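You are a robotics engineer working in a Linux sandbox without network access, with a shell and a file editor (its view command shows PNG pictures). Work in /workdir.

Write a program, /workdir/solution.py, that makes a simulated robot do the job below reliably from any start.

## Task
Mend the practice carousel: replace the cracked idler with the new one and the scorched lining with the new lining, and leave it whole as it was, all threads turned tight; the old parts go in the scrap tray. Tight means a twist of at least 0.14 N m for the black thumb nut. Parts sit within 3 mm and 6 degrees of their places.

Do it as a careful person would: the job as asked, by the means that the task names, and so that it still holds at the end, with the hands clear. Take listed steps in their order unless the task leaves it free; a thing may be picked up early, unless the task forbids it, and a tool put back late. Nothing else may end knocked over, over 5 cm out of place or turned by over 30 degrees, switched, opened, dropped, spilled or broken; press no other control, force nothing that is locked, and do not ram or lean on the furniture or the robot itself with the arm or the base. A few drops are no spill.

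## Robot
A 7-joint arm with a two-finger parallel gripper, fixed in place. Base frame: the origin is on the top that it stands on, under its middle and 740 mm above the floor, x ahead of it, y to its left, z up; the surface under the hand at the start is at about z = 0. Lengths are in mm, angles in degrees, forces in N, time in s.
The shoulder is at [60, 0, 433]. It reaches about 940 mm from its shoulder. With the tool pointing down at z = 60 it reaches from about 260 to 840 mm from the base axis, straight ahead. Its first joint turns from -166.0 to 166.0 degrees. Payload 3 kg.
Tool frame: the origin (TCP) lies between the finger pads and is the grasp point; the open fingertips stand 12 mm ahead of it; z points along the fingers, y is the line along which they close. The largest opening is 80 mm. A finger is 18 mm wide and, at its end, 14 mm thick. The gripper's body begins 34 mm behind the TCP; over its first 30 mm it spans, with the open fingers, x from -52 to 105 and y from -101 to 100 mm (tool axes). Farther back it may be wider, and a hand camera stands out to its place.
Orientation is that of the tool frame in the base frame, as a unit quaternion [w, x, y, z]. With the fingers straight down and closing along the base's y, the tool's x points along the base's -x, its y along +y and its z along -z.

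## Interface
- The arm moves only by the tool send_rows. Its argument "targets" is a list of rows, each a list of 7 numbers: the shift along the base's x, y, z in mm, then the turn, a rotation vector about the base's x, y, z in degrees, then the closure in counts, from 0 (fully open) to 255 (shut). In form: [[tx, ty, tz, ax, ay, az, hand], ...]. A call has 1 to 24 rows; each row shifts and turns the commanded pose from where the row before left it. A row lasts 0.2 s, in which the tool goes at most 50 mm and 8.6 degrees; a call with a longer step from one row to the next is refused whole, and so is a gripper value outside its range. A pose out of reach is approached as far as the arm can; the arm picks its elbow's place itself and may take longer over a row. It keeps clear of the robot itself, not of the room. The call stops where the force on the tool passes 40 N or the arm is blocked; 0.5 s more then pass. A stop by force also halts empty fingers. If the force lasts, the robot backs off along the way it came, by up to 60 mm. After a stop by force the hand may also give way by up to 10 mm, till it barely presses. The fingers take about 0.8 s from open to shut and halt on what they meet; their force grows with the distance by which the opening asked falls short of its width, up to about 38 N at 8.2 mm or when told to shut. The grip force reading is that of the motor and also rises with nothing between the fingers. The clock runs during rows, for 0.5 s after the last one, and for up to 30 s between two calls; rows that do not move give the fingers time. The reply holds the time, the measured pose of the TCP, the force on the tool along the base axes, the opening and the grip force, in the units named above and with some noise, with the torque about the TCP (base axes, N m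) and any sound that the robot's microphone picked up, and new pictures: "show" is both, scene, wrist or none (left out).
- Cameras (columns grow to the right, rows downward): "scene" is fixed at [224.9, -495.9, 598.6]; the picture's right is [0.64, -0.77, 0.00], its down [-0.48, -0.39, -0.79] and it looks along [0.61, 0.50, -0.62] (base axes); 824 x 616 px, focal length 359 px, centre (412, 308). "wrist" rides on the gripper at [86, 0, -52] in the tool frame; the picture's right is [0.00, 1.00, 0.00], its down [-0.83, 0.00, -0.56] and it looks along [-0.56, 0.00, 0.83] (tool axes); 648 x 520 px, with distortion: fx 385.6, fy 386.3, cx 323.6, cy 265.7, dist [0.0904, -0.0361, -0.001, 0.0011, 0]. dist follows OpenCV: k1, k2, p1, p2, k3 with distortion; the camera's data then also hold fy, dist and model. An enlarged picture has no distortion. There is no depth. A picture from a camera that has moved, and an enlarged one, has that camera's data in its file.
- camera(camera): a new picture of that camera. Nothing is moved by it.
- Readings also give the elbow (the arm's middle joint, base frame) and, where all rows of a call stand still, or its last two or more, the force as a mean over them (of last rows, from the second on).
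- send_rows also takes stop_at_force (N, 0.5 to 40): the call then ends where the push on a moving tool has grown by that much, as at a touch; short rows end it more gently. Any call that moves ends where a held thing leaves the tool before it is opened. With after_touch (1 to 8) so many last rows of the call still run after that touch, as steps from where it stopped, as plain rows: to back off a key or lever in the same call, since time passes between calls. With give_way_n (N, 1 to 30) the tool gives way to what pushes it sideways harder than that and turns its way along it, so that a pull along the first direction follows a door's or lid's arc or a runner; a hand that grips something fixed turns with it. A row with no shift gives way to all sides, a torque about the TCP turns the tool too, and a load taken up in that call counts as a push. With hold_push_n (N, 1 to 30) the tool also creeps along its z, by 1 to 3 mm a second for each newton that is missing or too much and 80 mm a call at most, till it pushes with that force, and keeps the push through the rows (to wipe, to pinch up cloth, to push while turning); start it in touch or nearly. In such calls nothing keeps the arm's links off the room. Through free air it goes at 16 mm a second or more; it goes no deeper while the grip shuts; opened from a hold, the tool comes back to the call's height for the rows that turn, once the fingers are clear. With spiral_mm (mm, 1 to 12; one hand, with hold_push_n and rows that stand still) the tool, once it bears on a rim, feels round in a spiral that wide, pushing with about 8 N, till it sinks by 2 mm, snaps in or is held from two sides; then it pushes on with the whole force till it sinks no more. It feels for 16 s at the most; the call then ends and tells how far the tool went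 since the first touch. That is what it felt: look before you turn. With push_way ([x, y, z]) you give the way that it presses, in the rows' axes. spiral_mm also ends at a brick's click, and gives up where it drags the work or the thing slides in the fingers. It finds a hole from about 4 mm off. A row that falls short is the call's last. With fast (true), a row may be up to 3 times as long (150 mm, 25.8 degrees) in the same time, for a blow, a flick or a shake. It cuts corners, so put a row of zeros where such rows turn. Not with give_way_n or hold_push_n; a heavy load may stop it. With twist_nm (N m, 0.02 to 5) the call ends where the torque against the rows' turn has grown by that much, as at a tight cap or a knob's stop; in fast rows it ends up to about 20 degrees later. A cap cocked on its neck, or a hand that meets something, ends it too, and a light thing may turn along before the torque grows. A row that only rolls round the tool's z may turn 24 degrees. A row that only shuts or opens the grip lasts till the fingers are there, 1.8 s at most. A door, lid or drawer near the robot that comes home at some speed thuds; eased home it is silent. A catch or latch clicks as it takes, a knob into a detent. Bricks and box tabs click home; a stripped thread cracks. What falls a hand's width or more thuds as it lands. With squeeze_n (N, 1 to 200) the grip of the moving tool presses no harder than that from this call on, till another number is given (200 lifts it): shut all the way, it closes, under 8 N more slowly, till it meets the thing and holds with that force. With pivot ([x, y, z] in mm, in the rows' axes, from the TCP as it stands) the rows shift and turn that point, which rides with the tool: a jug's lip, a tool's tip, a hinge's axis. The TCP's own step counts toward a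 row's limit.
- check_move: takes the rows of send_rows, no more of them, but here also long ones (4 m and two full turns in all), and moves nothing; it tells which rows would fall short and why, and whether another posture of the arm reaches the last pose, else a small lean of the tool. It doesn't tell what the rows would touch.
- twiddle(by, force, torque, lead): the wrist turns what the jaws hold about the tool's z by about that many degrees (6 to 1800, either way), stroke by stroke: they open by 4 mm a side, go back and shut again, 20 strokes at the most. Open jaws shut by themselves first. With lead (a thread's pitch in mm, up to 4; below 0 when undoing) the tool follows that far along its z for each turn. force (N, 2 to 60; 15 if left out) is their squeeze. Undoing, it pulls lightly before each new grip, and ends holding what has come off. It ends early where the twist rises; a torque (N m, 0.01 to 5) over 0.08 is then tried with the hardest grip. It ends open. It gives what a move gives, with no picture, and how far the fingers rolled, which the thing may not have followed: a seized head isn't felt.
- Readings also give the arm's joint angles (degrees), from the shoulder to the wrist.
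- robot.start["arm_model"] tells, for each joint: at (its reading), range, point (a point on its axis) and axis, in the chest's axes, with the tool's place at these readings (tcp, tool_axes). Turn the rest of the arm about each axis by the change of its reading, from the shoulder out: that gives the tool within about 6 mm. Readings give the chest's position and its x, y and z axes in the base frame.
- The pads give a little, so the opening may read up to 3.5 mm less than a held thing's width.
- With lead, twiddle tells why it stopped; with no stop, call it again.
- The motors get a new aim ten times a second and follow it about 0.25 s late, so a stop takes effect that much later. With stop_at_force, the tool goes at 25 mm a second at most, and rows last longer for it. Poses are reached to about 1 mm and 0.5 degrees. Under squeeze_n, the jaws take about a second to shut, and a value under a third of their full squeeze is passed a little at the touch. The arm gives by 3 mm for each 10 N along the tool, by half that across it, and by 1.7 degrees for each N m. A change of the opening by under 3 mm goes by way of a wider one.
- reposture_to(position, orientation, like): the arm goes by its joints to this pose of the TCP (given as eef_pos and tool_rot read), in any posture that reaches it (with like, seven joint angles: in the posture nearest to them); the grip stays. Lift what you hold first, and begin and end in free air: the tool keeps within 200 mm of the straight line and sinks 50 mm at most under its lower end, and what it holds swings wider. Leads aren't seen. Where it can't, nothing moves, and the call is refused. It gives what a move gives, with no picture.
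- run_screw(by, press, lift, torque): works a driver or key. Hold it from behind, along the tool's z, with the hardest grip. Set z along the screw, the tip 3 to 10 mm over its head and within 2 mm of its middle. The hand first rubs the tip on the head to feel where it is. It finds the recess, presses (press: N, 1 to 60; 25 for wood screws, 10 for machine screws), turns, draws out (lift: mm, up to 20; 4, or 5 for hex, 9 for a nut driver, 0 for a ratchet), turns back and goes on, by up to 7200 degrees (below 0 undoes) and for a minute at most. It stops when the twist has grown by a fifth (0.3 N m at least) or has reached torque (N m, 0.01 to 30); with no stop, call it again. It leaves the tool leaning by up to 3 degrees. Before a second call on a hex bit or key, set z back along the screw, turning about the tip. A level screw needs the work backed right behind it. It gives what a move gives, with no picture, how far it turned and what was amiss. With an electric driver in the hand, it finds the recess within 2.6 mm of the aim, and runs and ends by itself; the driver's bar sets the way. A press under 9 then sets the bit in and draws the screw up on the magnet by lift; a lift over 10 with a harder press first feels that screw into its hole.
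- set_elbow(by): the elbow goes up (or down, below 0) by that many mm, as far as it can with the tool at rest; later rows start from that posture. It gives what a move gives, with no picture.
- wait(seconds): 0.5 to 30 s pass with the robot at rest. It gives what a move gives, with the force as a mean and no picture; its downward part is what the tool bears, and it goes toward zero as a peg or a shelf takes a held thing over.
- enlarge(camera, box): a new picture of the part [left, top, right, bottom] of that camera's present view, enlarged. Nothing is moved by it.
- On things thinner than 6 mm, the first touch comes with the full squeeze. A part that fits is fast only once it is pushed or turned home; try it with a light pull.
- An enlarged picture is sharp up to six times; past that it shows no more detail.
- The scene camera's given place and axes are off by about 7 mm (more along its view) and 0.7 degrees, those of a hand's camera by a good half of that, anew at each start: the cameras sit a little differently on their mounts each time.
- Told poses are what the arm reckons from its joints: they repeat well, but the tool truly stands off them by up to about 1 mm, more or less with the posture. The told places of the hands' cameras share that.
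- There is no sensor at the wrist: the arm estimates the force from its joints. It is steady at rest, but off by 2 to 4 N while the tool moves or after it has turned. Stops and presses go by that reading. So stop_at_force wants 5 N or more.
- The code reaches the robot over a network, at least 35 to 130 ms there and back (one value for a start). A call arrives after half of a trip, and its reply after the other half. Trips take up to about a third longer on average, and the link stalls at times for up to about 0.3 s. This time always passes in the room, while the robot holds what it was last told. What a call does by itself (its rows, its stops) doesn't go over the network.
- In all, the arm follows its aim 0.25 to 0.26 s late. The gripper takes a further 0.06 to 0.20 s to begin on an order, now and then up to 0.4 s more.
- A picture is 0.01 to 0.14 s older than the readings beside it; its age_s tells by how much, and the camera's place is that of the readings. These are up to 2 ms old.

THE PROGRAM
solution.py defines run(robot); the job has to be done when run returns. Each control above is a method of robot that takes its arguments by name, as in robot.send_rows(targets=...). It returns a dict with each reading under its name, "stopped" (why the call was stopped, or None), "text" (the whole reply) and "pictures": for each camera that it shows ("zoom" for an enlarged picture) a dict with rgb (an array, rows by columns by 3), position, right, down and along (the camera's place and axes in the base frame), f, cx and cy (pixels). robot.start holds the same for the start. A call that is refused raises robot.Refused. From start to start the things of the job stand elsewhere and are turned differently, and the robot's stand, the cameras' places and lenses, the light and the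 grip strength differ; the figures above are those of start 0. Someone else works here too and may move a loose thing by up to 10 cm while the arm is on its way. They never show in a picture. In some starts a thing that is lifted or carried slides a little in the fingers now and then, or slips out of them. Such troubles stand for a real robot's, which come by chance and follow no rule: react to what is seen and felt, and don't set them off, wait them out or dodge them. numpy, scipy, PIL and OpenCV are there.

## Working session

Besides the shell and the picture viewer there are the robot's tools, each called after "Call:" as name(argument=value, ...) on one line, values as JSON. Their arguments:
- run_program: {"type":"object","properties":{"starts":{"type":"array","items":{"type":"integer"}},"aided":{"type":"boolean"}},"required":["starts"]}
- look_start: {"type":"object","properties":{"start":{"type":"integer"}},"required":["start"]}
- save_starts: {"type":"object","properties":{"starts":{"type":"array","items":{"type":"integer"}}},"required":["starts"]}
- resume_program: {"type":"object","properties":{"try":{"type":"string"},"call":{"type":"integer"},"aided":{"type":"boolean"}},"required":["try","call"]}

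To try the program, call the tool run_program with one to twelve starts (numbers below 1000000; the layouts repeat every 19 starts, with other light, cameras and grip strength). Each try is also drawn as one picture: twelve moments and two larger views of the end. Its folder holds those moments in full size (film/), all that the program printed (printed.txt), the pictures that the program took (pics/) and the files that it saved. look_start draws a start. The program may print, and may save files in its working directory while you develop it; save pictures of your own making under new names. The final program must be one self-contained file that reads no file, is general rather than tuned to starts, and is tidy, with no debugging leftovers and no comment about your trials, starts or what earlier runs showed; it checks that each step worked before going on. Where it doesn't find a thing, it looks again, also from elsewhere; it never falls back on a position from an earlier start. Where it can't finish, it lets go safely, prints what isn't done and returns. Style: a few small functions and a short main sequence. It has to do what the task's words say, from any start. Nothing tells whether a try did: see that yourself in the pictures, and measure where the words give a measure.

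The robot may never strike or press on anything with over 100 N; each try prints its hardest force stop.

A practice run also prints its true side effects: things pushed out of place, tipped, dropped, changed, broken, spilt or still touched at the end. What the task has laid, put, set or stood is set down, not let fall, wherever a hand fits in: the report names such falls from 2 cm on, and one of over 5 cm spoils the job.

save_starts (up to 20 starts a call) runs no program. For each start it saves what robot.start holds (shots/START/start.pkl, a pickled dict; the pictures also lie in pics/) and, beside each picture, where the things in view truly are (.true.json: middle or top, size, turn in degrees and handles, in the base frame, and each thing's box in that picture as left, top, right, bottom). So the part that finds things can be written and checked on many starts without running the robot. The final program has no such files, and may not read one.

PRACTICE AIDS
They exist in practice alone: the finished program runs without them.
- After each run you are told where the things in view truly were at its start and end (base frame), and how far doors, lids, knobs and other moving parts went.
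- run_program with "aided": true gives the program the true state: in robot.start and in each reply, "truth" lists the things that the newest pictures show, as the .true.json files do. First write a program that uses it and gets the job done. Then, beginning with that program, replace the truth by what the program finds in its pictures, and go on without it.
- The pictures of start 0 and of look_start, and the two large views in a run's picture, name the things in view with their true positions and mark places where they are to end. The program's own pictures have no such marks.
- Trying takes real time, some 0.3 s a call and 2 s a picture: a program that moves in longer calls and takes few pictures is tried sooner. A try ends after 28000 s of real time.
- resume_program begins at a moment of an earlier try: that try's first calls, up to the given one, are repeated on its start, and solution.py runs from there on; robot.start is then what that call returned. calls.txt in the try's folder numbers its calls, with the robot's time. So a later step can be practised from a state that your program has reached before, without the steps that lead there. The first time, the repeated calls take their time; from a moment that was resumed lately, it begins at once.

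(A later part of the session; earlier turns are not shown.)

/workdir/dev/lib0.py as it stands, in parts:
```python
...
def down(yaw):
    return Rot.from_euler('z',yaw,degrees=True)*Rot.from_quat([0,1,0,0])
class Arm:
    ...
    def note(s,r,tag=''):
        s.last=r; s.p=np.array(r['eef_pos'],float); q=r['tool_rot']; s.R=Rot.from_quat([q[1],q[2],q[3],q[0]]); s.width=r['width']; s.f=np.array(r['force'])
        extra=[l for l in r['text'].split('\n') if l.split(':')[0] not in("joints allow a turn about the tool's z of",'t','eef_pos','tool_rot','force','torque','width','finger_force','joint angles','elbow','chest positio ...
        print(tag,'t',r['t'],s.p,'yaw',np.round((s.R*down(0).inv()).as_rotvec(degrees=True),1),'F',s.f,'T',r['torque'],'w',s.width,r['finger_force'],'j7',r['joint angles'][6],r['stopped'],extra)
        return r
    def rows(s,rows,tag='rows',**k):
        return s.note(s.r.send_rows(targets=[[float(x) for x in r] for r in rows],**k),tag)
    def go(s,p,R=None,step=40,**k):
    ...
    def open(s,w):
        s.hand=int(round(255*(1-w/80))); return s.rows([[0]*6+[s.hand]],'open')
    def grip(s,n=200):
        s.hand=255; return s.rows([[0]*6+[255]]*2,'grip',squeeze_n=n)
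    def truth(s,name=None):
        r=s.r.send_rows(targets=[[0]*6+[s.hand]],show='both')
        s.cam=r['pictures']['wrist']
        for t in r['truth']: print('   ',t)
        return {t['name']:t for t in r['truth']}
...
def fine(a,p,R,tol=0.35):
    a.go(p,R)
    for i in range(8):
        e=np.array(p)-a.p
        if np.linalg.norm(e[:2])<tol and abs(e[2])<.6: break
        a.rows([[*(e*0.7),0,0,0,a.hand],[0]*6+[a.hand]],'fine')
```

Call:
resume_program(try="007_start6", call=158, aided=true)

```text
start 6: the program ran to its end; ended at 515 s after 97 calls; force stops 0; side effects: spinner nut is still touched; picture: runs/008_start6/film.png
truly, at the start (base frame, mm): new idler middle [766.0, 203.0, 14.0], turned -3.0 degrees; new lining middle [660.0, 180.0, 22.0], turned -12.0 degrees; carousel disc middle [400.0, 230.0, 86.0], turned 0.0 degrees; black thumb nut middle [400.0, 230.0, 108.0], turned 0.0 degrees; scrap tray top [670.0, 310.0, 4.0], turned 0.0 degrees
truly, at the end (base frame, mm): new idler middle [766.0, 203.0, 14.0], turned -3.0 degrees; carousel disc middle [401.0, 230.0, 86.0], turned 0.0 degrees; black thumb nut middle [400.0, 230.0, 143.0], turned 165.0 degrees; cracked idler middle [700.0, 311.0, 11.0], turned 0.0 degrees; scorched lining middle [641.0, 310.0, 8.0], turned 0.0 degrees; scrap tray top [670.0, 310.0, 4.0], turned 0.0 degrees; leaflet middle [309.0, 463.0, 133.0], turned 6.0 degrees; scrap tray middle [670.0, 310.0, 15.0], turned 0.0 degrees; spares board middle [697.0, 172.0, 13.0], turned -12.0 degrees
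, the hardest at 40 N']
go t 507.8 [521.3  -0.5  14.1] yaw [-0.2  0.   0.1] F [-1.3  0.1 -0.7] T [-0.28, -0.14, -0.03] w 59.8 0.1 j7 -57.0 None ['stops so far: 1, the hardest at 40 N']
fine t 508.8 [520.5  -0.   14.6] yaw [-0.2 -0.1  0.1] F [ 0.1  1.5 -1.6] T [-0.34, 0.1, -0.15] w 59.8 0.1 j7 -57.2 None ['stops so far: 1, the hardest at 40 N']
grip t 510.4 [520.4  -0.1  14.4] yaw [-0.2 -0.1 -0.3] F [-0.3  0.4 -0.1] T [-0.12, -0.01, -0.06] w 22.8 36.6 j7 -56.7 None ['mean force: [-0.18, 0.97, -0.33]', 'stops so far: 1, the hardest at 40 N']
go t 511.7 [520.4   0.3 149.8] yaw [0.3 0.1 0.2] F [-1.4 -0.7 -0.7] T [-0.06, 0.01, -0.05] w 22.8 37.2 j7 -46.3 None ['stops so far: 1, the hardest at 40 N']
go t 513.7 [399.4 229.9 149.5] yaw [ 0.1 -0.1  0. ] F [-0.8  1.5 -1.8] T [-0.25, -0.1, 0.25] w 22.8 37.0 j7 -13.2 None ['stops so far: 1, the hardest at 40 N']
    {'name': 'drive wheel', 'centre': [400.0, 230.0, 52.0], 'size': [54.0, 54.0, 26.0], 'yaw': 0.0, 'tilt': 0, 'foot_top_z': [39.0, 65.0]}
    {'name': 'new idler', 'centre': [766.0, 203.0, 14.0], 'size': [36.0, 36.0, 14.0], 'yaw': -3.0, 'tilt': 24, 'foot_top_z': [-1.0, 28.0]}
    {'name': 'new lining', 'centre': [400.0, 230.0, 69.0], 'size': [54.0, 54.0, 8.0], 'yaw': -12.0, 'tilt': 0, 'foot_top_z': [65.0, 73.0]}
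    {'name': 'carousel disc', 'centre': [401.0, 230.0, 86.0], 'size': [180.0, 180.0, 26.0], 'yaw': 0.0, 'tilt': 0, 'foot_top_z': [73.0, 99.0]}
    {'name': 'idler cap', 'centre': [445.0, 230.0, 61.0], 'size': [18.0, 18.0, 14.0], 'yaw': 0.0, 'tilt': 0, 'foot_top_z': [54.0, 68.0]}
    {'name': 'black thumb nut', 'centre': [400.0, 230.0, 143.0], 'size': [24.0, 24.0, 16.0], 'yaw': 165.0, 'tilt': 0, 'foot_top_z': [135.0, 152.0]}
    {'name': 'cracked idler', 'centre': [700.0, 311.0, 11.0], 'size': [36.0, 36.0, 14.0], 'yaw': 0.0, 'tilt': 0, 'foot_top_z': [4.0, 18.0]}
    {'name': 'scorched lining', 'centre': [641.0, 310.0, 8.0], 'size': [54.0, 54.0, 8.0], 'yaw': 0.0, 'tilt': 0, 'foot_top_z': [4.0, 12.0]}
    {'name': 'scrap tray', 'top': [670.0, 310.0, 4.0], 'size': [174.0, 114.0], 'yaw': 0.0}
    {'name': 'leaflet', 'centre': [309.0, 463.0, 133.0], 'size': [420.0, 193.0, 265.0], 'yaw': 6.0, 'tilt': 0, 'foot_top_z': [0.0, 265.0]}
    {'name': 'scrap tray', 'centre': [670.0, 310.0, 15.0], 'size': [180.0, 120.0, 30.0], 'yaw': 0.0, 'tilt': 0, 'foot_top_z': [0.0, 30.0]}
    {'name': 'spares board', 'centre': [697.0, 172.0, 13.0], 'size': [150.0, 80.0, 25.0], 'yaw': -12.0, 'tilt': 0, 'foot_top_z': [0.0, 25.0]}
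```

```bash
cd /workdir; cat > show.sh <<'E'
grep -v "'name': '" $1/printed.txt | sed 's/"joints allow.*//; s/.stops so far[^N]*N.//; s/ T \[[^]]*\]//; s/; the commanded.*//; s/.mean force: [^]]*].//'
E
sh show.sh runs/008_start6 | grep -v ^fine | head -48; sh show.sh runs/008_start6 | grep -c ^fine
```

```text
start t 388.1 [765.6 203.3 100.1] yaw [  0.1  -0.2 -80.2] F [ 2.9 -2.1  4.8] w 60.2 0.0 j7 70.7 None ['3.13 times; it has an f, cx and cy of its own']
go t 391.0 [765.5 202.5  99.8] yaw [ 0.2 -0.1  0.2] F [ 1.8 -2.5  2.2] w 60.2 0.0 j7 -7.4 None []
go t 394.0 [769.1 226.5  69.7] yaw [-16.6  19.7  76.8] F [ 3.7  1.  -1.4] w 60.2 0.1 j7 -57.8 None []
open t 395.8 [769.1 226.4  69.6] yaw [-16.6  19.7  76.8] F [ 4.  -1.  -1.1] w 50.0 0.2 j7 -57.8 None [, ]
go t 396.6 [769.1 226.4  69.7] yaw [-16.6  19.7  76.8] F [-0.1  0.3 -0.1] w 50.0 0.0 j7 -57.8 None ['out of reach, approached as far as the arm can: row 1 (row 1: the arm is stretched; short by 26.0 mm and 0.0 degrees)', ]
grip t 398.4 [769.1 226.3  69.6] yaw [-16.6  19.7  76.8] F [0.  0.1 0.3] w 0.0 25.2 j7 -57.8 None [, ]
go t 399.5 [769.  226.4 129.3] yaw [-16.5  19.7  76.9] F [-2.5  0.5  0.2] w 0.0 24.9 j7 -63.1 None []
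go t 402.2 [600.1 229.  151.5] yaw [ 0.1 -0.2 -0.3] F [-2.4  0.2  4.8] w 0.0 25.2 j7 -14.3 None []
go t 403.8 [444.4 230.1 149.1] yaw [ 0.  -0.1 -0.1] F [-1.  -1.   3.8] w 0.0 25.5 j7 -15.0 None []
OFF [ 321.6  -27.1 -135.1]
go t 407.4 [142.9 255.7 205.4] yaw [-0.1  0.3  0.1] F [-0.8 -2.3  4.7] w 0.0 25.4 j7 28.8 None ["out of reach, approached as far as the arm can: row 9 (row 9: the arm would meet the robot's body; short by 20.0 mm and 0.0 degrees)", ]
go t 417.4 [142.1 255.8 176.2] yaw [-0.1  0.3  0.2] F [ 1.4 -0.2  1.9] w 0.0 25.5 j7 24.7 None []
open t 419.5 [142.1 255.7 176.2] yaw [-0.1  0.3  0.2] F [2.1 0.  1.2] w 49.3 0.2 j7 24.7 None [, ]
go t 421.8 [445.5 229.8 149.4] yaw [-0.1  0.3  0. ] F [ 1.  -0.2  1.2] w 49.3 0.0 j7 -14.9 None []
go t 423.6 [569.6  49.8 150.2] yaw [ 0.2 -0.1  0.2] F [0.9 1.6 2.5] w 49.3 0.0 j7 -37.9 None []
go t 424.8 [569.9  50.1  39.5] yaw [ 0.   0.1 -0.3] F [-0.9  0.2  1.6] w 49.3 0.0 j7 -43.5 None []
go t 425.6 [569.8  51.   14.8] yaw [ 0.  -0.3  0. ] F [-1.9  0.1  0.2] w 49.3 0.1 j7 -45.4 None []
grip t 428.1 [569.6  50.7  15.5] yaw [ 0.  -0.5  0. ] F [-1.4  0.5 -0.2] w 16.8 37.2 j7 -45.5 None [, ]
go t 429.5 [569.8  49.8 149.8] yaw [-0.1  0.1  0. ] F [-0.6  0.2 -0.2] w 16.8 36.6 j7 -37.2 None []
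go t 431.3 [445.  229.7 149.3] yaw [-0.1  0.   0. ] F [-0.9 -1.2  0.7] w 16.8 37.3 j7 -14.8 None []
go t 433.3 [445.1 229.8  82.9] yaw [-0.1  0.   0. ] F [0.  1.3 1.1] w 16.8 37.4 j7 -22.1 None []
go t 437.3 [445.2 230.2  70. ] yaw [-0.1  0.   0. ] F [-0.3 -0.9  3. ] w 16.8 36.8 j7 -23.2 stopped in row 17: the force on the tool changed by as much as was asked
rows t 439.3 [445.3 230.1  70. ] yaw [-0.1  0.   0. ] F [-2.2  0.2  5.1] w 16.8 36.9 j7 -23.2 None [, ]
rows t 440.5 [445.4 230.1  69.9] yaw [-0.1  0.   0. ] F [-2.2  0.2  7.7] w 16.8 37.3 j7 -23.3 None [, ]
rows t 441.6 [445.6 230.   69.8] yaw [-0.1  0.   0. ] F [-4.  -0.9 10.6] w 16.8 36.6 j7 -23.3 None [, ]
rows t 442.8 [445.2 229.8  68.8] yaw [ 0.  -0.1  0. ] F [-2.6 -0.5 11.2] w 16.8 37.1 j7 -23.5 None [, 'heard: snap', ]
rows t 444.0 [445.2 229.8  68.8] yaw [0. 0. 0.] F [-3.1 -1.6 13.8] w 16.8 36.9 j7 -23.5 None [, ]
rows t 445.2 [445.2 229.8  68.8] yaw [0. 0. 0.] F [-3.6 -2.1 16.7] w 16.8 37.1 j7 -23.5 None [, ]
open t 447.6 [445.1 229.9  68.8] yaw [0. 0. 0.] F [ 1.  -0.6  1.9] w 39.9 0.1 j7 -23.5 None [, ]
go t 448.8 [444.7 229.2 144.5] yaw [0. 0. 0.] F [ 1.4 -0.9  0.2] w 39.9 0.0 j7 -15.9 None []
open t 450.0 [445.4 229.6 145. ] yaw [0. 0. 0.] F [ 0.  -1.1  0.9] w 74.9 0.1 j7 -15.8 None [, ]
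go t 451.8 [659.8 179.3 149.6] yaw [-0.1  0.3  0. ] F [ 0.2 -0.7  1.1] w 74.9 0.0 j7 -18.1 None []
go t 453.0 [660.3 180.6  60.1] yaw [ 0.  -0.2  0. ] F [-0.2 -2.6  2.6] w 74.9 0.1 j7 -20.4 None []
go t 453.8 [660.1 180.1  32.5] yaw [ 0.  -0.3  0. ] F [1.5 0.4 0.4] w 74.9 0.0 j7 -20.8 None []
grip t 455.1 [660.  180.2  32.1] yaw [ 0.  -0.3  0. ] F [ 0.9 -0.2  0. ] w 52.1 36.2 j7 -20.8 None [, ]
go t 456.3 [659.9 179.8 149.8] yaw [0. 0. 0.] F [-0.2  0.3 -1.3] w 52.1 36.2 j7 -18.0 None []
go t 458.5 [400.7 229.6 149.8] yaw [ 0.2  0.2 -0.1] F [ 2.3 -0.7  0.9] w 52.1 36.3 j7 -14.2 None []
go t 460.2 [399.6 230.1 129.9] yaw [ 0.2  0.2 -0.1] F [-0.2  1.9  1.4] w 52.1 36.0 j7 -17.1 None []
go t 472.6 [400.4 229.6  79.2] yaw [ 0.2  0.2 -0.1] F [-0.6 -0.5  2.4] w 52.1 36.1 j7 -23.7 stopped in row 18: the force on the tool changed by as much as was asked
open t 473.8 [400.4 229.6  79.2] yaw [ 0.2  0.2 -0.1] F [-0.6  0.5  1.9] w 70.3 0.1 j7 -23.7 None [, ]
go t 474.7 [400.2 230.8 150.3] yaw [-0.3  0.   0.3] F [-0.1  2.7  1.1] w 70.3 0.1 j7 -13.7 None []
go t 476.5 [380.2   0.  149.5] yaw [ 0.3 -0.2 -0.1] F [-1.1  0.1  0.1] w 70.3 0.0 j7 -55.2 None []
go t 478.1 [380.5   1.3  49.4] yaw [ 0.  -0.1 -0.1] F [ 1.1 -0.4  0. ] w 70.3 0.0 j7 -71.2 None []
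go t 478.9 [380.3   1.1  22.2] yaw [ 0.  -0.1 -0.2] F [-0.5  0.3  1.1] w 70.3 0.0 j7 -73.3 None []
grip t 485.9 [380.3   1.3  22.2] yaw [ 0.  -0.1  0.1] F [ 0.6 -1.   2. ] w 39.9 36.7 j7 -73.8 None [, ]
go t 487.2 [380.    0.7 149.6] yaw [-0.1  0.3  0.2] F [-0.2 -0.1 -1.9] w 39.9 36.9 j7 -53.5 None []
go t 489.0 [400.1 230.1 150.9] yaw [-0.3 -0.2 -0.1] F [-0.5 -0.4 -2.1] w 39.9 36.7 j7 -12.8 None []
go t 489.8 [400.1 229.1 137.2] yaw [ 0.2  0.  -0.1] F [ 0.7  0.9 -0.1] w 39.9 37.1 j7 -15.7 None []
31
```

```bash
cd /workdir; tail -1 runs/008_start6/calls.txt; sed -i "s/'j7',r\['joint angles'\]\[6\]/'j',np.round(r['joint angles']).astype(int)/" dev/lib0.py
cat dev/lib0.py - > solution.py <<'E'
def run(robot):
    a=Arm(robot); a.hand=255
    print(robot.start['elbow'])
    a.note(robot.set_elbow(by=200),'elbow'); print(a.last['elbow'])
    fine(a,[400,230,130],down(0))
    a.go([400,230,115],step=1,stop_at_force=6)
    print(a.truth()['black thumb nut'].values())
    for i in range(5):
        r=a.note(robot.twiddle(by=1800,force=20,lead=1.0,torque=0.25),'tw')
        print(a.truth()['black thumb nut'].values())
        if r['stopped']: break
    a.grip()
    for i in range(6):
        a.rows([[0,0,0,0,0,-1,255],[0]*6+[255],[0]*6+[255]],'turn',twist_nm=0.2)
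    print(a.truth()['black thumb nut'].values())
E
```

```text
255 514.6 s enlarge
```

Call:
resume_program(try="008_start6", call=255, aided=true)

```text
start 6: the program ran to its end; ended at 699 s after 22 calls; force stops 0; side effects: spinner nut is still touched; picture: runs/009_start6/film.png
truly, at the start (base frame, mm): new idler middle [766.0, 203.0, 14.0], turned -3.0 degrees; new lining middle [660.0, 180.0, 22.0], turned -12.0 degrees; carousel disc middle [400.0, 230.0, 86.0], turned 0.0 degrees; black thumb nut middle [400.0, 230.0, 108.0], turned 0.0 degrees; scrap tray top [670.0, 310.0, 4.0], turned 0.0 degrees
truly, at the end (base frame, mm): new idler middle [766.0, 203.0, 14.0], turned -3.0 degrees; carousel disc middle [401.0, 230.0, 86.0], turned 0.0 degrees; black thumb nut middle [400.0, 230.0, 108.0], turned 164.0 degrees; cracked idler middle [700.0, 311.0, 11.0], turned 0.0 degrees; scorched lining middle [641.0, 310.0, 8.0], turned 0.0 degrees; scrap tray top [670.0, 310.0, 4.0], turned 0.0 degrees; leaflet middle [309.0, 463.0, 133.0], turned 6.0 degrees; scrap tray middle [670.0, 310.0, 15.0], turned 0.0 degrees; spares board middle [697.0, 172.0, 13.0], turned -12.0 degrees
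0.6 0.1 0.3] T [0.01, 0.12, 0.15] w 22.8 36.8 j [-72 -52 120 143  84  43 -76] stopped in row 3: the torque grew by the amount asked; the commanded pose is now the measured one ['mean force: [0.5, -0.2, -0.66]', 'stops so far: 1, the hardest at 40 N', 'stopped in row 3: the torque grew by the amount asked; the commanded pose is now the measured one']
turn t 697.5 [399.7 229.7 112.2] yaw [-0.2  0.5 54.6] F [ 0.2 -3.1 -0.6] T [0.29, 0.04, 0.01] w 22.8 36.9 j [-72 -52 120 143  84  43 -75] stopped in row 3: the torque grew by the amount asked; the commanded pose is now the measured one ['mean force: [0.56, -1.21, -0.36]', 'stops so far: 1, the hardest at 40 N', 'stopped in row 3: the torque grew by the amount asked; the commanded pose is now the measured one']
turn t 698.5 [399.7 229.7 112.2] yaw [-0.2  0.5 54.5] F [-0.9 -0.8  1.2] T [0.1, -0.03, -0.09] w 22.8 36.9 j [-72 -52 120 143  84  43 -75] stopped in row 3: the torque grew by the amount asked; the commanded pose is now the measured one ['mean force: [0.4, 0.18, 0.5]', 'stops so far: 1, the hardest at 40 N', 'stopped in row 3: the torque grew by the amount asked; the commanded pose is now the measured one']
    {'name': 'new idler', 'centre': [766.0, 203.0, 14.0], 'size': [36.0, 36.0, 14.0], 'yaw': -3.0, 'tilt': 24, 'foot_top_z': [-1.0, 28.0]}
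    {'name': 'carousel disc', 'centre': [401.0, 230.0, 86.0], 'size': [180.0, 180.0, 26.0], 'yaw': 0.0, 'tilt': 0, 'foot_top_z': [73.0, 99.0]}
    {'name': 'black thumb nut', 'centre': [400.0, 230.0, 108.0], 'size': [24.0, 24.0, 16.0], 'yaw': 164.0, 'tilt': 0, 'foot_top_z': [100.0, 116.0]}
    {'name': 'cracked idler', 'centre': [700.0, 311.0, 11.0], 'size': [36.0, 36.0, 14.0], 'yaw': 0.0, 'tilt': 0, 'foot_top_z': [4.0, 18.0]}
    {'name': 'scorched lining', 'centre': [641.0, 310.0, 8.0], 'size': [54.0, 54.0, 8.0], 'yaw': 0.0, 'tilt': 0, 'foot_top_z': [4.0, 12.0]}
    {'name': 'scrap tray', 'top': [670.0, 310.0, 4.0], 'size': [174.0, 114.0], 'yaw': 0.0}
    {'name': 'leaflet', 'centre': [309.0, 463.0, 133.0], 'size': [420.0, 193.0, 265.0], 'yaw': 6.0, 'tilt': 0, 'foot_top_z': [0.0, 265.0]}
    {'name': 'scrap tray', 'centre': [670.0, 310.0, 15.0], 'size': [180.0, 120.0, 30.0], 'yaw': 0.0, 'tilt': 0, 'foot_top_z': [0.0, 30.0]}
    {'name': 'spares board', 'centre': [697.0, 172.0, 13.0], 'size': [150.0, 80.0, 25.0], 'yaw': -12.0, 'tilt': 0, 'foot_top_z': [0.0, 25.0]}
dict_values(['black thumb nut', [400.0, 230.0, 108.0], [24.0, 24.0, 16.0], 164.0, 0, [100.0, 116.0]])
```

```bash
cd /workdir; grep -v "'name': '" runs/009_start6/printed.txt | sed 's/.stops so far[^N]*N.//' | cut -c1-420 | head -22
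```

```text
start t 514.6 [399.9 229.4 149.4] yaw [ 0.1 -0.1  0. ] F [-0.9  1.2 -2.7] T [-0.29, -0.05, 0.19] w 22.8 37.0 j [-76 -34 122 147  68  31 -13] None ['2.47 times; it has an f, cx and cy of its own']
[77.1, 226.2, 669.0]
elbow t 516.5 [399.8 229.4 150.1] yaw [ 0.2 -0.1  0.1] F [ 1.5 -0.1 -3.4] T [-0.11, 0.31, -0.05] w 22.8 37.0 j [-124  -16  163  152   22   13   18] None ['out of reach, approached as far as the arm can: row 1', ]
[172.9, 121.8, 714.0]
go t 517.3 [400.4 229.6 129.4] yaw [-0.3 -0.2  0. ] F [ 0.5  0.5 -2.6] T [0.04, 0.14, 0.1] w 22.8 37.1 j [-125  -21  165  151   28   11   14] None []
fine t 518.3 [400.1 230.7 130.5] yaw [-0.3 -0.2  0.1] F [ 0.1  0.2 -1.2] T [-0.13, -0.01, -0.05] w 22.8 36.8 j [-122  -21  163  150   30   11   12] None []
fine t 519.3 [400.5 230.4 129.4] yaw [-0.3 -0.2  0.1] F [ 1.   0.  -3.9] T [-0.22, 0.12, 0.03] w 22.8 37.3 j [-121  -21  162  150   32   11   10] None []
fine t 520.3 [399.4 230.1 130.2] yaw [-0.3 -0.2  0.1] F [ 1.  -1.3 -2.8] T [-0.09, 0.07, -0.08] w 22.8 37.3 j [-119  -21  161  150   34   12    9] None []
fine t 521.2 [399.8 230.  130.1] yaw [-0.3 -0.2  0.1] F [-0.1 -0.1 -3.3] T [-0.33, 0.03, 0.07] w 22.8 36.9 j [-117  -22  159  150   36   12    8] None []
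go t 524.4 [399.8 229.6 120.4] yaw [-0.3 -0.2  0.1] F [ 1.7 -0.8  2. ] T [0.38, 0.21, -0.07] w 22.8 36.6 j [-103  -27  148  147   56   16   -6] stopped in row 13: the force on the tool changed by as much as was asked; the commanded pose now lies on the row's line, as far along as the tool got [, "stopped in row 13: the force on the tool changed by as much as was asked; the commanded pose now lies on the row's line, a
dict_values(['black thumb nut', [400.0, 230.0, 114.0], [24.0, 24.0, 16.0], 165.0, 0, [106.0, 122.0]])
tw t 585.5 [399.7 229.4 117.4] yaw [  -0.5    0.7 -110.8] F [ 1.9 -1.5  3.5] T [0.51, 0.5, 0.13] w 36.0 0.0 j [-69 -54 118 143  86  46  89] None ['mean force: [1.46, -1.91, 3.47]', , 'fingers rolled: 1010.0', 'strokes: 7']
dict_values(['black thumb nut', [400.0, 230.0, 111.0], [24.0, 24.0, 16.0], -126.0, 0, [103.0, 119.0]])
tw t 646.3 [400.  230.2 113.7] yaw [   0.     0.1 -110.8] F [ 1.4 -0.3  6. ] T [0.02, 0.36, 0.12] w 36.8 0.0 j [-69 -55 118 143  87  46  89] None ['mean force: [1.53, -0.44, 5.83]', , 'fingers rolled: 900.0', 'strokes: 6']
dict_values(['black thumb nut', [400.0, 230.0, 108.0], [24.0, 24.0, 16.0], 55.0, 0, [100.0, 117.0]])
tw t 690.4 [399.6 229.6 112.2] yaw [-0.1  0.2 55.3] F [ 1.   1.2 -2.1] T [0.05, -0.18, -0.2] w 36.8 0.2 j [-72 -52 120 143  84  43 -76] the twist at the wrist rose to the torque asked for ['mean force: [0.81, 0.64, -1.77]', , 'fingers rolled: 235.0', 'strokes: 5', 'stopped: the twist at the wrist rose to the torque asked for']
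dict_values(['black thumb nut', [400.0, 230.0, 108.0], [24.0, 24.0, 16.0], 164.0, 0, [100.0, 116.0]])
grip t 692.5 [399.7 229.6 112.2] yaw [-0.2  0.4 55.3] F [ 1.6  1.3 -1.5] T [0.02, -0.13, -0.12] w 22.8 37.6 j [-72 -52 120 143  84  43 -76] None ['mean force: [1.47, 1.16, -1.33]', ]
turn t 693.5 [399.7 229.6 112.2] yaw [-0.2  0.4 55. ] F [ 0.1 -1.6 -0.5] T [0.2, 0.1, 0.01] w 22.8 36.6 j [-72 -52 120 143  84  43 -76] stopped in row 2: the torque grew by the amount asked; the commanded pose is now the measured one [, 'stopped in row 2: the torque grew by the amount asked; the commanded pose is now the measured one']
turn t 694.5 [399.7 229.6 112.2] yaw [-0.2  0.4 55. ] F [-0.2  0.8  0.5] T [-0.13, 0.0, -0.02] w 22.8 36.9 j [-72 -52 120 143  84  43 -76] stopped in row 3: the torque grew by the amount asked; the commanded pose is now the measured one ['mean force: [0.48, 0.07, 0.94]', , 'stopped in row 3: the torque grew by the amount asked; the commanded pose is now the measured one']
turn t 695.5 [399.7 229.6 112.2] yaw [-0.2  0.4 54.9] F [-0.3  0.9 -0.9] T [-0.14, -0.06, 0.02] w 22.8 37.4 j [-72 -52 120 143  84  43 -76] stopped in row 3: the torque grew by the amount asked; the commanded pose is now the measured one ['mean force: [0.12, -0.49, -0.99]', , 'stopped in row 3: the torque grew by the amount asked; the commanded pose is now the measured one']
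turn t 696.5 [399.7 229.7 112.2] yaw [-0.2  0.4 54.8] F [0.6 0.1 0.3] T [0.01, 0.12, 0.15] w 22.8 36.8 j [-72 -52 120 143  84  43 -76] stopped in row 3: the torque grew by the amount asked; the commanded pose is now the measured one ['mean force: [0.5, -0.2, -0.66]', , 'stopped in row 3: the torque grew by the amount asked; the commanded pose is now the measured one']
```

```bash
cd /workdir; tail -1 runs/009_start6/calls.txt
cat dev/lib0.py - > solution.py <<'E'
def run(robot):
    a=Arm(robot); a.hand=255
    for tq in (0.2,0.3,0.4,0.5,0.7,1.0):
        r=a.note(robot.twiddle(by=60,force=20,lead=1.0,torque=tq),'tw %s'%tq)
        print(a.truth()['black thumb nut'].values())
    a.open(50)
    a.go([400,230,200],down(0))
    for P in ([872,162,15],[800,126,15],[830,0,15],[850,0,15],[830,0,100],[830,0,200],[870,-290,20]):
      for lean in (0,10,20,30):
        b=np.degrees(np.arctan2(P[1],P[0]-60))
        R=Rot.from_euler('z',b,degrees=True)*Rot.from_euler('y',-lean,degrees=True)*down(0)
        r=robot.check_move(targets=[[*map(float,np.array(P)-a.p),*map(float,(R*a.R.inv()).as_rotvec(degrees=True)),0]])
        print(P,lean,r['text'])
    print({k:v for k,v in r.items() if k!='truth'})
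E
```

```text
277 699.3 s send_rows
```

Call:
resume_program(try="009_start6", call=277, aided=true)

```text
start 6: the program ran to its end; ended at 779 s after 42 calls; force stops 0; side effects: none; picture: runs/010_start6/film.png
truly, at the start (base frame, mm): new idler middle [766.0, 203.0, 14.0], turned -3.0 degrees; new lining middle [660.0, 180.0, 22.0], turned -12.0 degrees; carousel disc middle [400.0, 230.0, 86.0], turned 0.0 degrees; black thumb nut middle [400.0, 230.0, 108.0], turned 0.0 degrees; scrap tray top [670.0, 310.0, 4.0], turned 0.0 degrees
truly, at the end (base frame, mm): new idler middle [766.0, 203.0, 14.0], turned -3.0 degrees; carousel disc middle [401.0, 230.0, 86.0], turned 0.0 degrees; black thumb nut middle [400.0, 230.0, 108.0], turned 164.0 degrees; cracked idler middle [700.0, 311.0, 11.0], turned 0.0 degrees; scorched lining middle [641.0, 310.0, 8.0], turned 0.0 degrees; scrap tray top [670.0, 310.0, 4.0], turned 0.0 degrees; leaflet middle [309.0, 463.0, 133.0], turned 6.0 degrees; scrap tray middle [670.0, 310.0, 15.0], turned 0.0 degrees; spares board middle [697.0, 172.0, 13.0], turned -12.0 degrees
65  42 -10] None ['stops so far: 1, the hardest at 40 N']
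[872, 162, 15] 0 would fall short: row 1 (row 1: joint 2 at its end (1 is at the shoulder); short by 56.0 mm and 1.0 degrees; no clear posture reaches the last pose from here)
[872, 162, 15] 10 would fall short: row 1 (row 1: joint 2 at its end (1 is at the shoulder); short by 28.0 mm and 1.0 degrees; no clear posture reaches the last pose from here)
[872, 162, 15] 20 every row is in reach
[872, 162, 15] 30 every row is in reach
[800, 126, 15] 0 every row is in reach
[800, 126, 15] 10 every row is in reach
[800, 126, 15] 20 every row is in reach
[800, 126, 15] 30 every row is in reach
[830, 0, 15] 0 every row is in reach
[830, 0, 15] 10 every row is in reach
[830, 0, 15] 20 every row is in reach
[830, 0, 15] 30 every row is in reach
[850, 0, 15] 0 would fall short: row 1 (row 1: joint 1, 2 at its end (1 is at the shoulder); short by 18.0 mm and 0.0 degrees; no clear posture reaches the last pose from here)
[850, 0, 15] 10 every row is in reach
[850, 0, 15] 20 every row is in reach
[850, 0, 15] 30 every row is in reach
[830, 0, 100] 0 every row is in reach
[830, 0, 100] 10 every row is in reach
[830, 0, 100] 20 every row is in reach
[830, 0, 100] 30 every row is in reach
[830, 0, 200] 0 every row is in reach
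[830, 0, 200] 10 every row is in reach
[830, 0, 200] 20 every row is in reach
[830, 0, 200] 30 every row is in reach
[870, -290, 20] 0 would fall short: row 1 (row 1: joint 1, 2 at its end (1 is at the shoulder); short by 121.0 mm and 4.0 degrees; no clear posture reaches the last pose from here)
[870, -290, 20] 10 would fall short: row 1 (row 1: joint 1, 2 at its end (1 is at the shoulder); short by 96.0 mm and 2.0 degrees; no clear posture reaches the last pose from here)
[870, -290, 20] 20 would fall short: row 1 (row 1: joint 1, 2 at its end (1 is at the shoulder); short by 76.0 mm and 3.0 degrees; no clear posture reaches the last pose from here)
[870, -290, 20] 30 would fall short: row 1 (row 1: joint 1, 2 at its end (1 is at the shoulder); short by 62.0 mm and 3.0 degrees; no clear posture reaches the last pose from here)
{'stopped': None, 'text': 'would fall short: row 1 (row 1: joint 1, 2 at its end (1 is at the shoulder); short by 62.0 mm and 3.0 degrees; no clear posture reaches the last pose from here)', 'would fall short': 'row 1 (row 1: joint 1, 2 at its end (1 is at the shoulder); short by 62.0 mm and 3.0 degrees; no clear posture reaches the last pose from here)', 'pictures': {}}
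```

```bash
cd /workdir; grep -v "'name': '" runs/010_start6/printed.txt | sed 's/.stops so far[^N]*N.//' | cut -c1-420 | head -13
```

```text
start t 699.3 [399.7 229.7 112.2] yaw [-0.2  0.5 54.5] F [-1.3 -1.1  1.3] T [0.14, -0.05, -0.1] w 22.8 37.1 j [-72 -52 120 143  84  43 -75] None ['mean force: [-1.12, -0.98, 1.36]', ]
tw 0.2 t 712.2 [400.  229.8 112. ] yaw [-0.1  0.3 26.9] F [-0.9  1.2  2.9] T [0.1, -0.05, -0.07] w 37.1 0.0 j [-71 -53 120 143  85  44 -48] the twist at the wrist rose to the torque asked for ['mean force: [-0.62, 1.4, 2.92]', , 'fingers rolled: 23.0', 'strokes: 2', 'stopped: the twist at the wrist rose to the torque asked for']
dict_values(['black thumb nut', [400.0, 230.0, 108.0], [24.0, 24.0, 16.0], 164.0, 0, [100.0, 116.0]])
tw 0.3 t 720.1 [400.1 229.5 112. ] yaw [  0.    0.3 -33. ] F [-2.2  0.   5.4] T [-0.22, 0.11, -0.03] w 36.0 0.0 j [-70 -54 119 143  86  46  11] None ['mean force: [-1.78, 0.47, 5.53]', , 'fingers rolled: 60.0', 'strokes: 1']
dict_values(['black thumb nut', [400.0, 230.0, 108.0], [24.0, 24.0, 16.0], 164.0, 0, [100.0, 116.0]])
tw 0.4 t 728.6 [399.5 229.9 111.9] yaw [ -0.3   0.  -93.3] F [-2.3  0.7  6.2] T [-0.01, -0.06, 0.17] w 36.0 0.0 j [-69 -55 118 143  87  47  72] None ['mean force: [-2.01, 0.07, 5.96]', , 'fingers rolled: 60.0', 'strokes: 1']
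dict_values(['black thumb nut', [400.0, 230.0, 108.0], [24.0, 24.0, 16.0], 164.0, 0, [100.0, 116.0]])
tw 0.5 t 742.8 [399.2 229.7 111.8] yaw [  -0.1   -0.1 -108.3] F [-1.8  0.1  7. ] T [0.19, 0.13, 0.16] w 36.4 0.1 j [-69 -55 118 143  87  46  87] None ['mean force: [-0.69, 0.03, 6.93]', , 'fingers rolled: 60.0', 'strokes: 1']
dict_values(['black thumb nut', [400.0, 230.0, 108.0], [24.0, 24.0, 16.0], 164.0, 0, [100.0, 116.0]])
tw 0.7 t 756.8 [399.8 229.7 111.7] yaw [  -0.4   -0.3 -113.1] F [ 0.2 -1.3  6.7] T [0.3, 0.28, 0.24] w 37.4 0.0 j [-69 -56 118 143  87  47  92] None ['mean force: [0.22, -1.15, 6.67]', , 'fingers rolled: 60.0', 'strokes: 1']
dict_values(['black thumb nut', [400.0, 230.0, 108.0], [24.0, 24.0, 16.0], 164.0, 0, [100.0, 116.0]])
tw 1.0 t 770.8 [399.4 229.  111.4] yaw [  -0.3   -0.1 -111.9] F [-0.6  0.   8. ] T [0.01, 0.25, 0.25] w 37.4 0.1 j [-69 -55 118 143  87  46  90] None ['mean force: [-0.81, -0.01, 7.73]', , 'fingers rolled: 60.0', 'strokes: 1']
dict_values(['black thumb nut', [400.0, 230.0, 108.0], [24.0, 24.0, 16.0], 164.0, 0, [100.0, 116.0]])
```

```bash
cd /workdir; 
cat dev/lib0.py - > solution.py <<'E'
def run(robot):
    a=Arm(robot); a.hand=255
    a.note(robot.reposture_to(position=[400,230,170],orientation=[0,0,1,0],like=[34,10,0,140,0,30,34]),'REPOSTURE')
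    for dx,dy in ((0,0),(0.7,0),(1.4,0),(2.1,0),(3,0),(-0.7,0),(-1.4,0),(-2.1,0),(0,1),(0,-1),(0,2)):
        fine(a,[400+dx,230+dy,126],down(0))
        a.go([400+dx,230+dy,115],step=1,stop_at_force=6)
        t=a.truth()['black thumb nut']
        print('RES',dx,dy,a.p,a.f,t['centre'],t['tilt'],t['foot_top_z'])
    fine(a,[402.5,230,126],down(0))
    a.go([402.5,230,115],step=1,stop_at_force=6)
    a.rows([[0]*6+[255]]*10,'SPIRAL',hold_push_n=8,spiral_mm=4)
    t=a.truth()['black thumb nut']
    print('RES',a.p,a.f,t['centre'],t['tilt'],t['foot_top_z'])
    fine(a,[400,230,126],down(0))
    a.go([400,230,115],step=1,stop_at_force=6)
    for i in range(5):
        r=a.note(robot.twiddle(by=1800,force=40,lead=1.0,torque=0.2),'TW')
        print(a.truth()['black thumb nut'].values())
        if r['stopped']: break
    a.grip()
    for i in range(14):
        a.rows([[0,0,0,0,0,-.3 if i<8 else -3,255]]+[[0]*6+[255]]*3,'TURN')
    a.open(40)
    print(a.truth()['black thumb nut'].values())
    a.grip()
    for i in range(14):
        a.rows([[0,0,0,0,0,.15 if i<10 else 3,255]]+[[0]*6+[255]]*3,'BACK')
    a.open(40)
    print(a.truth()['black thumb nut'].values())
E
```

```text
(no output)
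```

Call:
resume_program(try="008_start6", call=255, aided=true)

```text
start 6: the program ran to its end; ended at 809 s after 123 calls; force stops 0; side effects: none; picture: runs/011_start6/film.png
truly, at the start (base frame, mm): new idler middle [766.0, 203.0, 14.0], turned -3.0 degrees; new lining middle [660.0, 180.0, 22.0], turned -12.0 degrees; carousel disc middle [400.0, 230.0, 86.0], turned 0.0 degrees; black thumb nut middle [400.0, 230.0, 108.0], turned 0.0 degrees; scrap tray top [670.0, 310.0, 4.0], turned 0.0 degrees
truly, at the end (base frame, mm): new idler middle [766.0, 203.0, 14.0], turned -3.0 degrees; carousel disc middle [401.0, 230.0, 86.0], turned 0.0 degrees; black thumb nut middle [400.0, 230.0, 108.0], turned 156.0 degrees; cracked idler middle [700.0, 311.0, 11.0], turned 0.0 degrees; scorched lining middle [641.0, 310.0, 8.0], turned 0.0 degrees; scrap tray top [670.0, 310.0, 4.0], turned 0.0 degrees; leaflet middle [309.0, 463.0, 133.0], turned 6.0 degrees; scrap tray middle [670.0, 310.0, 15.0], turned 0.0 degrees; spares board middle [697.0, 172.0, 13.0], turned -12.0 degrees
 [-0.07, -0.98, -1.53]', 'stops so far: 1, the hardest at 40 N']
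BACK t 802.9 [399.5 229.6 114.9] yaw [ 0.5  0.9 23.3] F [-3.3 -1.5 -0.5] T [0.11, -0.61, -0.16] w 23.1 36.7 j [ 29  22   3 151  -4   8  13] None ['mean force: [-3.38, -1.51, -0.91]', 'stops so far: 1, the hardest at 40 N']
BACK t 804.3 [399.5 229.6 114.9] yaw [ 0.1  1.  26.2] F [-2.  -3.  -0.6] T [0.17, -0.32, -0.16] w 23.1 37.3 j [ 30  22   3 151  -5   8  12] None ['mean force: [-2.13, -2.84, -0.59]', 'stops so far: 1, the hardest at 40 N']
BACK t 805.7 [399.5 229.6 114.9] yaw [ 0.1  1.  29.1] F [-2.4  0.1  0.3] T [-0.16, -0.41, -0.07] w 23.1 36.8 j [ 29  22   4 151  -6   8   9] None ['mean force: [-2.25, -0.1, 0.19]', 'stops so far: 1, the hardest at 40 N']
BACK t 807.1 [399.5 229.6 114.9] yaw [ 0.1  1.  32.3] F [-0.3 -1.5 -2.2] T [0.07, -0.15, -0.05] w 23.1 36.9 j [ 28  22   4 151  -8   8   7] None ['mean force: [-0.43, -1.13, -2.32]', 'stops so far: 1, the hardest at 40 N']
open t 808.1 [399.4 229.6 114.8] yaw [ 0.1  1.  32.6] F [-1.7 -0.9 -2.1] T [0.01, -0.34, 0.12] w 40.2 0.0 j [ 28  22   4 151  -8   8   7] None ['mean force: [-1.13, -0.86, -2.03]', 'stops so far: 1, the hardest at 40 N']
    {'name': 'new idler', 'centre': [766.0, 203.0, 14.0], 'size': [36.0, 36.0, 14.0], 'yaw': -3.0, 'tilt': 24, 'foot_top_z': [-1.0, 28.0]}
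    {'name': 'carousel disc', 'centre': [401.0, 230.0, 86.0], 'size': [180.0, 180.0, 26.0], 'yaw': 0.0, 'tilt': 0, 'foot_top_z': [73.0, 99.0]}
    {'name': 'black thumb nut', 'centre': [400.0, 230.0, 108.0], 'size': [24.0, 24.0, 16.0], 'yaw': 156.0, 'tilt': 0, 'foot_top_z': [100.0, 116.0]}
    {'name': 'cracked idler', 'centre': [700.0, 311.0, 11.0], 'size': [36.0, 36.0, 14.0], 'yaw': 0.0, 'tilt': 0, 'foot_top_z': [4.0, 18.0]}
    {'name': 'scorched lining', 'centre': [641.0, 310.0, 8.0], 'size': [54.0, 54.0, 8.0], 'yaw': 0.0, 'tilt': 0, 'foot_top_z': [4.0, 12.0]}
    {'name': 'scrap tray', 'top': [670.0, 310.0, 4.0], 'size': [174.0, 114.0], 'yaw': 0.0}
    {'name': 'leaflet', 'centre': [309.0, 463.0, 133.0], 'size': [420.0, 193.0, 265.0], 'yaw': 6.0, 'tilt': 0, 'foot_top_z': [0.0, 265.0]}
    {'name': 'scrap tray', 'centre': [670.0, 310.0, 15.0], 'size': [180.0, 120.0, 30.0], 'yaw': 0.0, 'tilt': 0, 'foot_top_z': [0.0, 30.0]}
    {'name': 'spares board', 'centre': [697.0, 172.0, 13.0], 'size': [150.0, 80.0, 25.0], 'yaw': -12.0, 'tilt': 0, 'foot_top_z': [0.0, 25.0]}
dict_values(['black thumb nut', [400.0, 230.0, 108.0], [24.0, 24.0, 16.0], 156.0, 0, [100.0, 116.0]])
```

```bash
cd /workdir; grep "^[A-Z]\|^dict\|^open\|^grip" runs/011_start6/printed.txt | sed 's/.stops so far[^N]*N.//; s/.mean force: [^]]*].//;  /^TURN\|^BACK/s/ w .* None//' | cut -c1-520
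```

```text
REPOSTURE t 519.1 [400.  229.9 170.2] yaw [ 0.  -0.1  0.1] F [ 2.   0.7 -3.6] T [-0.21, 0.3, 0.1] w 22.8 37.1 j [ 39  11  -4 154   3  15  32] None []
RES 0 0 [399.8 229.7 119.8] [ 0.4 -0.4 -1. ] [400.0, 230.0, 114.0] 0 [106.0, 122.0]
RES 0.7 0 [400.4 229.4 124.4] [-0.3 -0.4  0. ] [401.0, 230.0, 119.0] 0 [111.0, 127.0]
RES 1.4 0 [401.5 230.  125.6] [ 4.5  0.5 -0.2] [402.0, 230.0, 120.0] 0 [112.0, 128.0]
RES 2.1 0 [402.3 230.  125.6] [-2.1 -2.3  0.4] [402.0, 230.0, 120.0] 1 [111.0, 128.0]
RES 3 0 [403.2 230.3 125.6] [1.  1.3 0.6] [403.0, 231.0, 120.0] 0 [112.0, 128.0]
RES -0.7 0 [399.6 229.6 120. ] [-1.4 -1.1 -1.1] [400.0, 230.0, 114.0] 0 [106.0, 122.0]
RES -1.4 0 [399.5 229.5 120.4] [ 1.   0.3 -0.9] [400.0, 230.0, 114.0] 0 [106.0, 122.0]
RES -2.1 0 [397.5 230.1 126.6] [-0.6 -0.7  2.4] [398.0, 231.0, 120.0] 0 [112.0, 128.0]
RES 0 1 [399.6 230.9 126. ] [-2.2  2.7 -0.1] [401.0, 231.0, 120.0] 0 [111.0, 128.0]
RES 0 -1 [399.2 229.7 120.6] [-2.3  3.6 -0.4] [400.0, 230.0, 114.0] 0 [106.0, 122.0]
RES 0 2 [399.7 231.8 126.7] [ 0.8 -0.1  0.7] [400.0, 232.0, 120.0] 0 [112.0, 128.0]
SPIRAL t 602.0 [399.2 229.6 121. ] yaw [-0.1  0.1  0.1] F [-0.9 -1.6  0.9] T [0.51, -0.24, 0.04] w 22.8 37.1 j [ 37  21  -2 151   5   8  30] stopped in row 10: it sank and bears again, or is held from two sides; the commanded pose is now the measured one [, 'the tool went since the first touch: [-3.2, -0.2, -5.6]', , 'stopped in row 10: it sank and bears again, or is held from two sides; the commanded pose is now the measured one']
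RES [399.2 229.6 121. ] [-0.9 -1.6  0.9] [400.0, 230.0, 114.0] 0 [106.0, 122.0]
TW t 667.2 [399.5 229.7 117.9] yaw [  -0.9   -0.3 -110.5] F [-1.6 -1.6  3.2] T [0.16, 0.06, 0.31] w 35.7 0.1 j [ 63  24 -20 148  40  12 115] None [, , 'fingers rolled: 1010.0', 'strokes: 7']
dict_values(['black thumb nut', [400.0, 230.0, 111.0], [24.0, 24.0, 16.0], -125.0, 0, [103.0, 119.0]])
TW t 728.3 [399.4 229.3 115.6] yaw [  -0.8    0.4 -110.6] F [-3.9 -2.1  2.3] T [0.16, -0.33, 0.28] w 35.7 0.0 j [ 60  24 -18 148  40  12 114] None [, , 'fingers rolled: 900.0', 'strokes: 6']
dict_values(['black thumb nut', [400.0, 230.0, 109.0], [24.0, 24.0, 16.0], 54.0, 0, [100.0, 117.0]])
TW t 763.0 [399.4 229.5 114.9] yaw [ 0.   0.9 39.6] F [-3.5 -0.4 -1.2] T [-0.11, -0.46, 0.13] w 35.7 0.0 j [ 27  22   4 151 -10   8   2] the twist at the wrist rose to the torque asked for [, , 'fingers rolled: 261.0', 'strokes: 4', 'stopped: the twist at the wrist rose to the torque asked for']
dict_values(['black thumb nut', [400.0, 230.0, 108.0], [24.0, 24.0, 16.0], 145.0, 0, [100.0, 116.0]])
grip t 765.1 [399.4 229.5 114.9] yaw [ 0.   0.9 39.6] F [-3.8 -0.9 -1.6] T [-0.05, -0.5, 0.13] w 22.8 37.6 j [ 27  22   4 151 -10   8   2] None [, ]
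TURN t 766.4 [399.4 229.6 114.9] yaw [ 0.   0.8 39.5] F [-2.8 -1.5 -0.6] T [-0.04, -0.44, 0.26] [, ]
TURN t 767.8 [399.4 229.6 114.9] yaw [ 0.   0.8 39.3] F [-2.1 -2.  -0.4] T [0.04, -0.35, 0.24] [, ]
TURN t 769.2 [399.4 229.6 114.9] yaw [-0.1  0.8 38.6] F [-1.6 -2.6 -1.1] T [0.13, -0.24, 0.31] [, ]
TURN t 770.6 [399.4 229.6 114.9] yaw [-0.1  0.8 38.6] F [-1.6 -2.4 -1. ] T [0.15, -0.24, 0.34] [, ]
TURN t 772.0 [399.4 229.6 114.9] yaw [-0.1  0.8 38.6] F [-1.5 -2.5 -1.2] T [0.18, -0.26, 0.29] [, ]
TURN t 773.4 [399.4 229.6 114.9] yaw [-0.1  0.8 38.1] F [ 0.2 -2.3 -1. ] T [0.16, -0.14, 0.25] [, ]
TURN t 774.8 [399.4 229.6 114.9] yaw [-0.1  0.8 38.1] F [-0.2 -2.2 -0.5] T [0.1, -0.19, 0.22] [, ]
TURN t 776.2 [399.4 229.6 114.9] yaw [ 0.   0.7 37.6] F [-1.3 -1.3 -1.4] T [0.07, -0.31, 0.34] [, ]
TURN t 777.5 [399.5 229.6 114.9] yaw [ 0.   0.7 35. ] F [-1.3 -1.5 -0.3] T [0.06, -0.33, 0.6] [, ]
TURN t 778.9 [399.5 229.6 114.9] yaw [-0.1  0.7 31.7] F [-2.5 -1.6 -1.4] T [0.1, -0.58, 0.41] [, ]
TURN t 780.3 [399.4 229.6 114.9] yaw [ 0.2  0.9 28.6] F [-3.4 -1.1  0.2] T [-0.27, -0.44, 0.3] [, ]
TURN t 781.7 [399.5 229.6 114.9] yaw [ 0.1  0.8 25.4] F [-2.7 -2.1  0.1] T [0.03, -0.37, 0.4] [, ]
TURN t 783.1 [399.5 229.6 114.9] yaw [ 0.   0.7 22.5] F [-2.  -2.8 -0.6] T [0.21, -0.34, 0.36] [, ]
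TURN t 784.5 [399.5 229.6 114.9] yaw [ 0.   0.6 19.3] F [-3.  -2.3 -0.2] T [0.3, -0.33, 0.24] [, ]
open t 785.5 [399.5 229.6 114.8] yaw [ 0.   0.6 18.8] F [-2.3 -2.6 -0.3] T [0.36, -0.21, -0.01] w 40.2 0.0 j [ 32  22   2 151  -3   7  17] None [, ]
dict_values(['black thumb nut', [400.0, 230.0, 108.0], [24.0, 24.0, 16.0], 144.0, 0, [100.0, 116.0]])
grip t 787.7 [399.5 229.6 114.8] yaw [ 0.   0.6 18.8] F [-3.1 -2.2 -0.8] T [0.29, -0.34, 0.03] w 23.1 37.3 j [ 32  22   2 151  -3   7  17] None [, ]
BACK t 789.0 [399.5 229.6 114.8] yaw [ 0.   0.6 18.8] F [-3.1 -1.9 -0.9] T [0.27, -0.33, 0.04] [, ]
BACK t 790.4 [399.5 229.6 114.9] yaw [ 0.2  1.2 19.2] F [-3.2 -1.1 -0.6] T [0.31, -0.33, 0.01] [, ]
BACK t 791.8 [399.5 229.6 114.9] yaw [ 0.2  1.2 19.2] F [-4.  -2.  -0.9] T [0.36, -0.29, 0.18] [, ]
BACK t 793.2 [399.5 229.6 114.9] yaw [ 0.2  0.8 19.5] F [-2.6 -0.5 -2. ] T [0.0, -0.19, 0.04] [, ]
BACK t 794.6 [399.5 229.6 114.9] yaw [ 0.2  0.8 19.5] F [-2.3  0.2 -3. ] T [-0.06, -0.22, 0.03] [, ]
BACK t 796.0 [399.5 229.6 114.9] yaw [ 0.3  0.8 19.5] F [-2.1 -0.2 -2.5] T [-0.04, -0.2, 0.01] [, ]
BACK t 797.4 [399.5 229.6 114.9] yaw [ 0.3  0.8 19.5] F [-1.7 -0.1 -2.5] T [-0.03, -0.19, 0.01] [, ]
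BACK t 798.8 [399.5 229.6 114.9] yaw [ 0.3  0.7 19.6] F [-1.3  0.1 -2.7] T [-0.03, -0.19, -0.01] [, ]
BACK t 800.1 [399.5 229.6 114.9] yaw [ 0.3  0.9 20.2] F [ 0.1 -0.6 -1.6] T [0.07, -0.08, -0.07] [, ]
BACK t 801.5 [399.5 229.6 114.9] yaw [ 0.3  0.9 20.2] F [-0.1 -1.1 -1.2] T [0.05, -0.1, -0.11] [, ]
BACK t 802.9 [399.5 229.6 114.9] yaw [ 0.5  0.9 23.3] F [-3.3 -1.5 -0.5] T [0.11, -0.61, -0.16] [, ]
BACK t 804.3 [399.5 229.6 114.9] yaw [ 0.1  1.  26.2] F [-2.  -3.  -0.6] T [0.17, -0.32, -0.16] [, ]
BACK t 805.7 [399.5 229.6 114.9] yaw [ 0.1  1.  29.1] F [-2.4  0.1  0.3] T [-0.16, -0.41, -0.07] [, ]
BACK t 807.1 [399.5 229.6 114.9] yaw [ 0.1  1.  32.3] F [-0.3 -1.5 -2.2] T [0.07, -0.15, -0.05] [, ]
open t 808.1 [399.4 229.6 114.8] yaw [ 0.1  1.  32.6] F [-1.7 -0.9 -2.1] T [0.01, -0.34, 0.12] w 40.2 0.0 j [ 28  22   4 151  -8   8   7] None [, ]
dict_values(['black thumb nut', [400.0, 230.0, 108.0], [24.0, 24.0, 16.0], 156.0, 0, [100.0, 116.0]])
```

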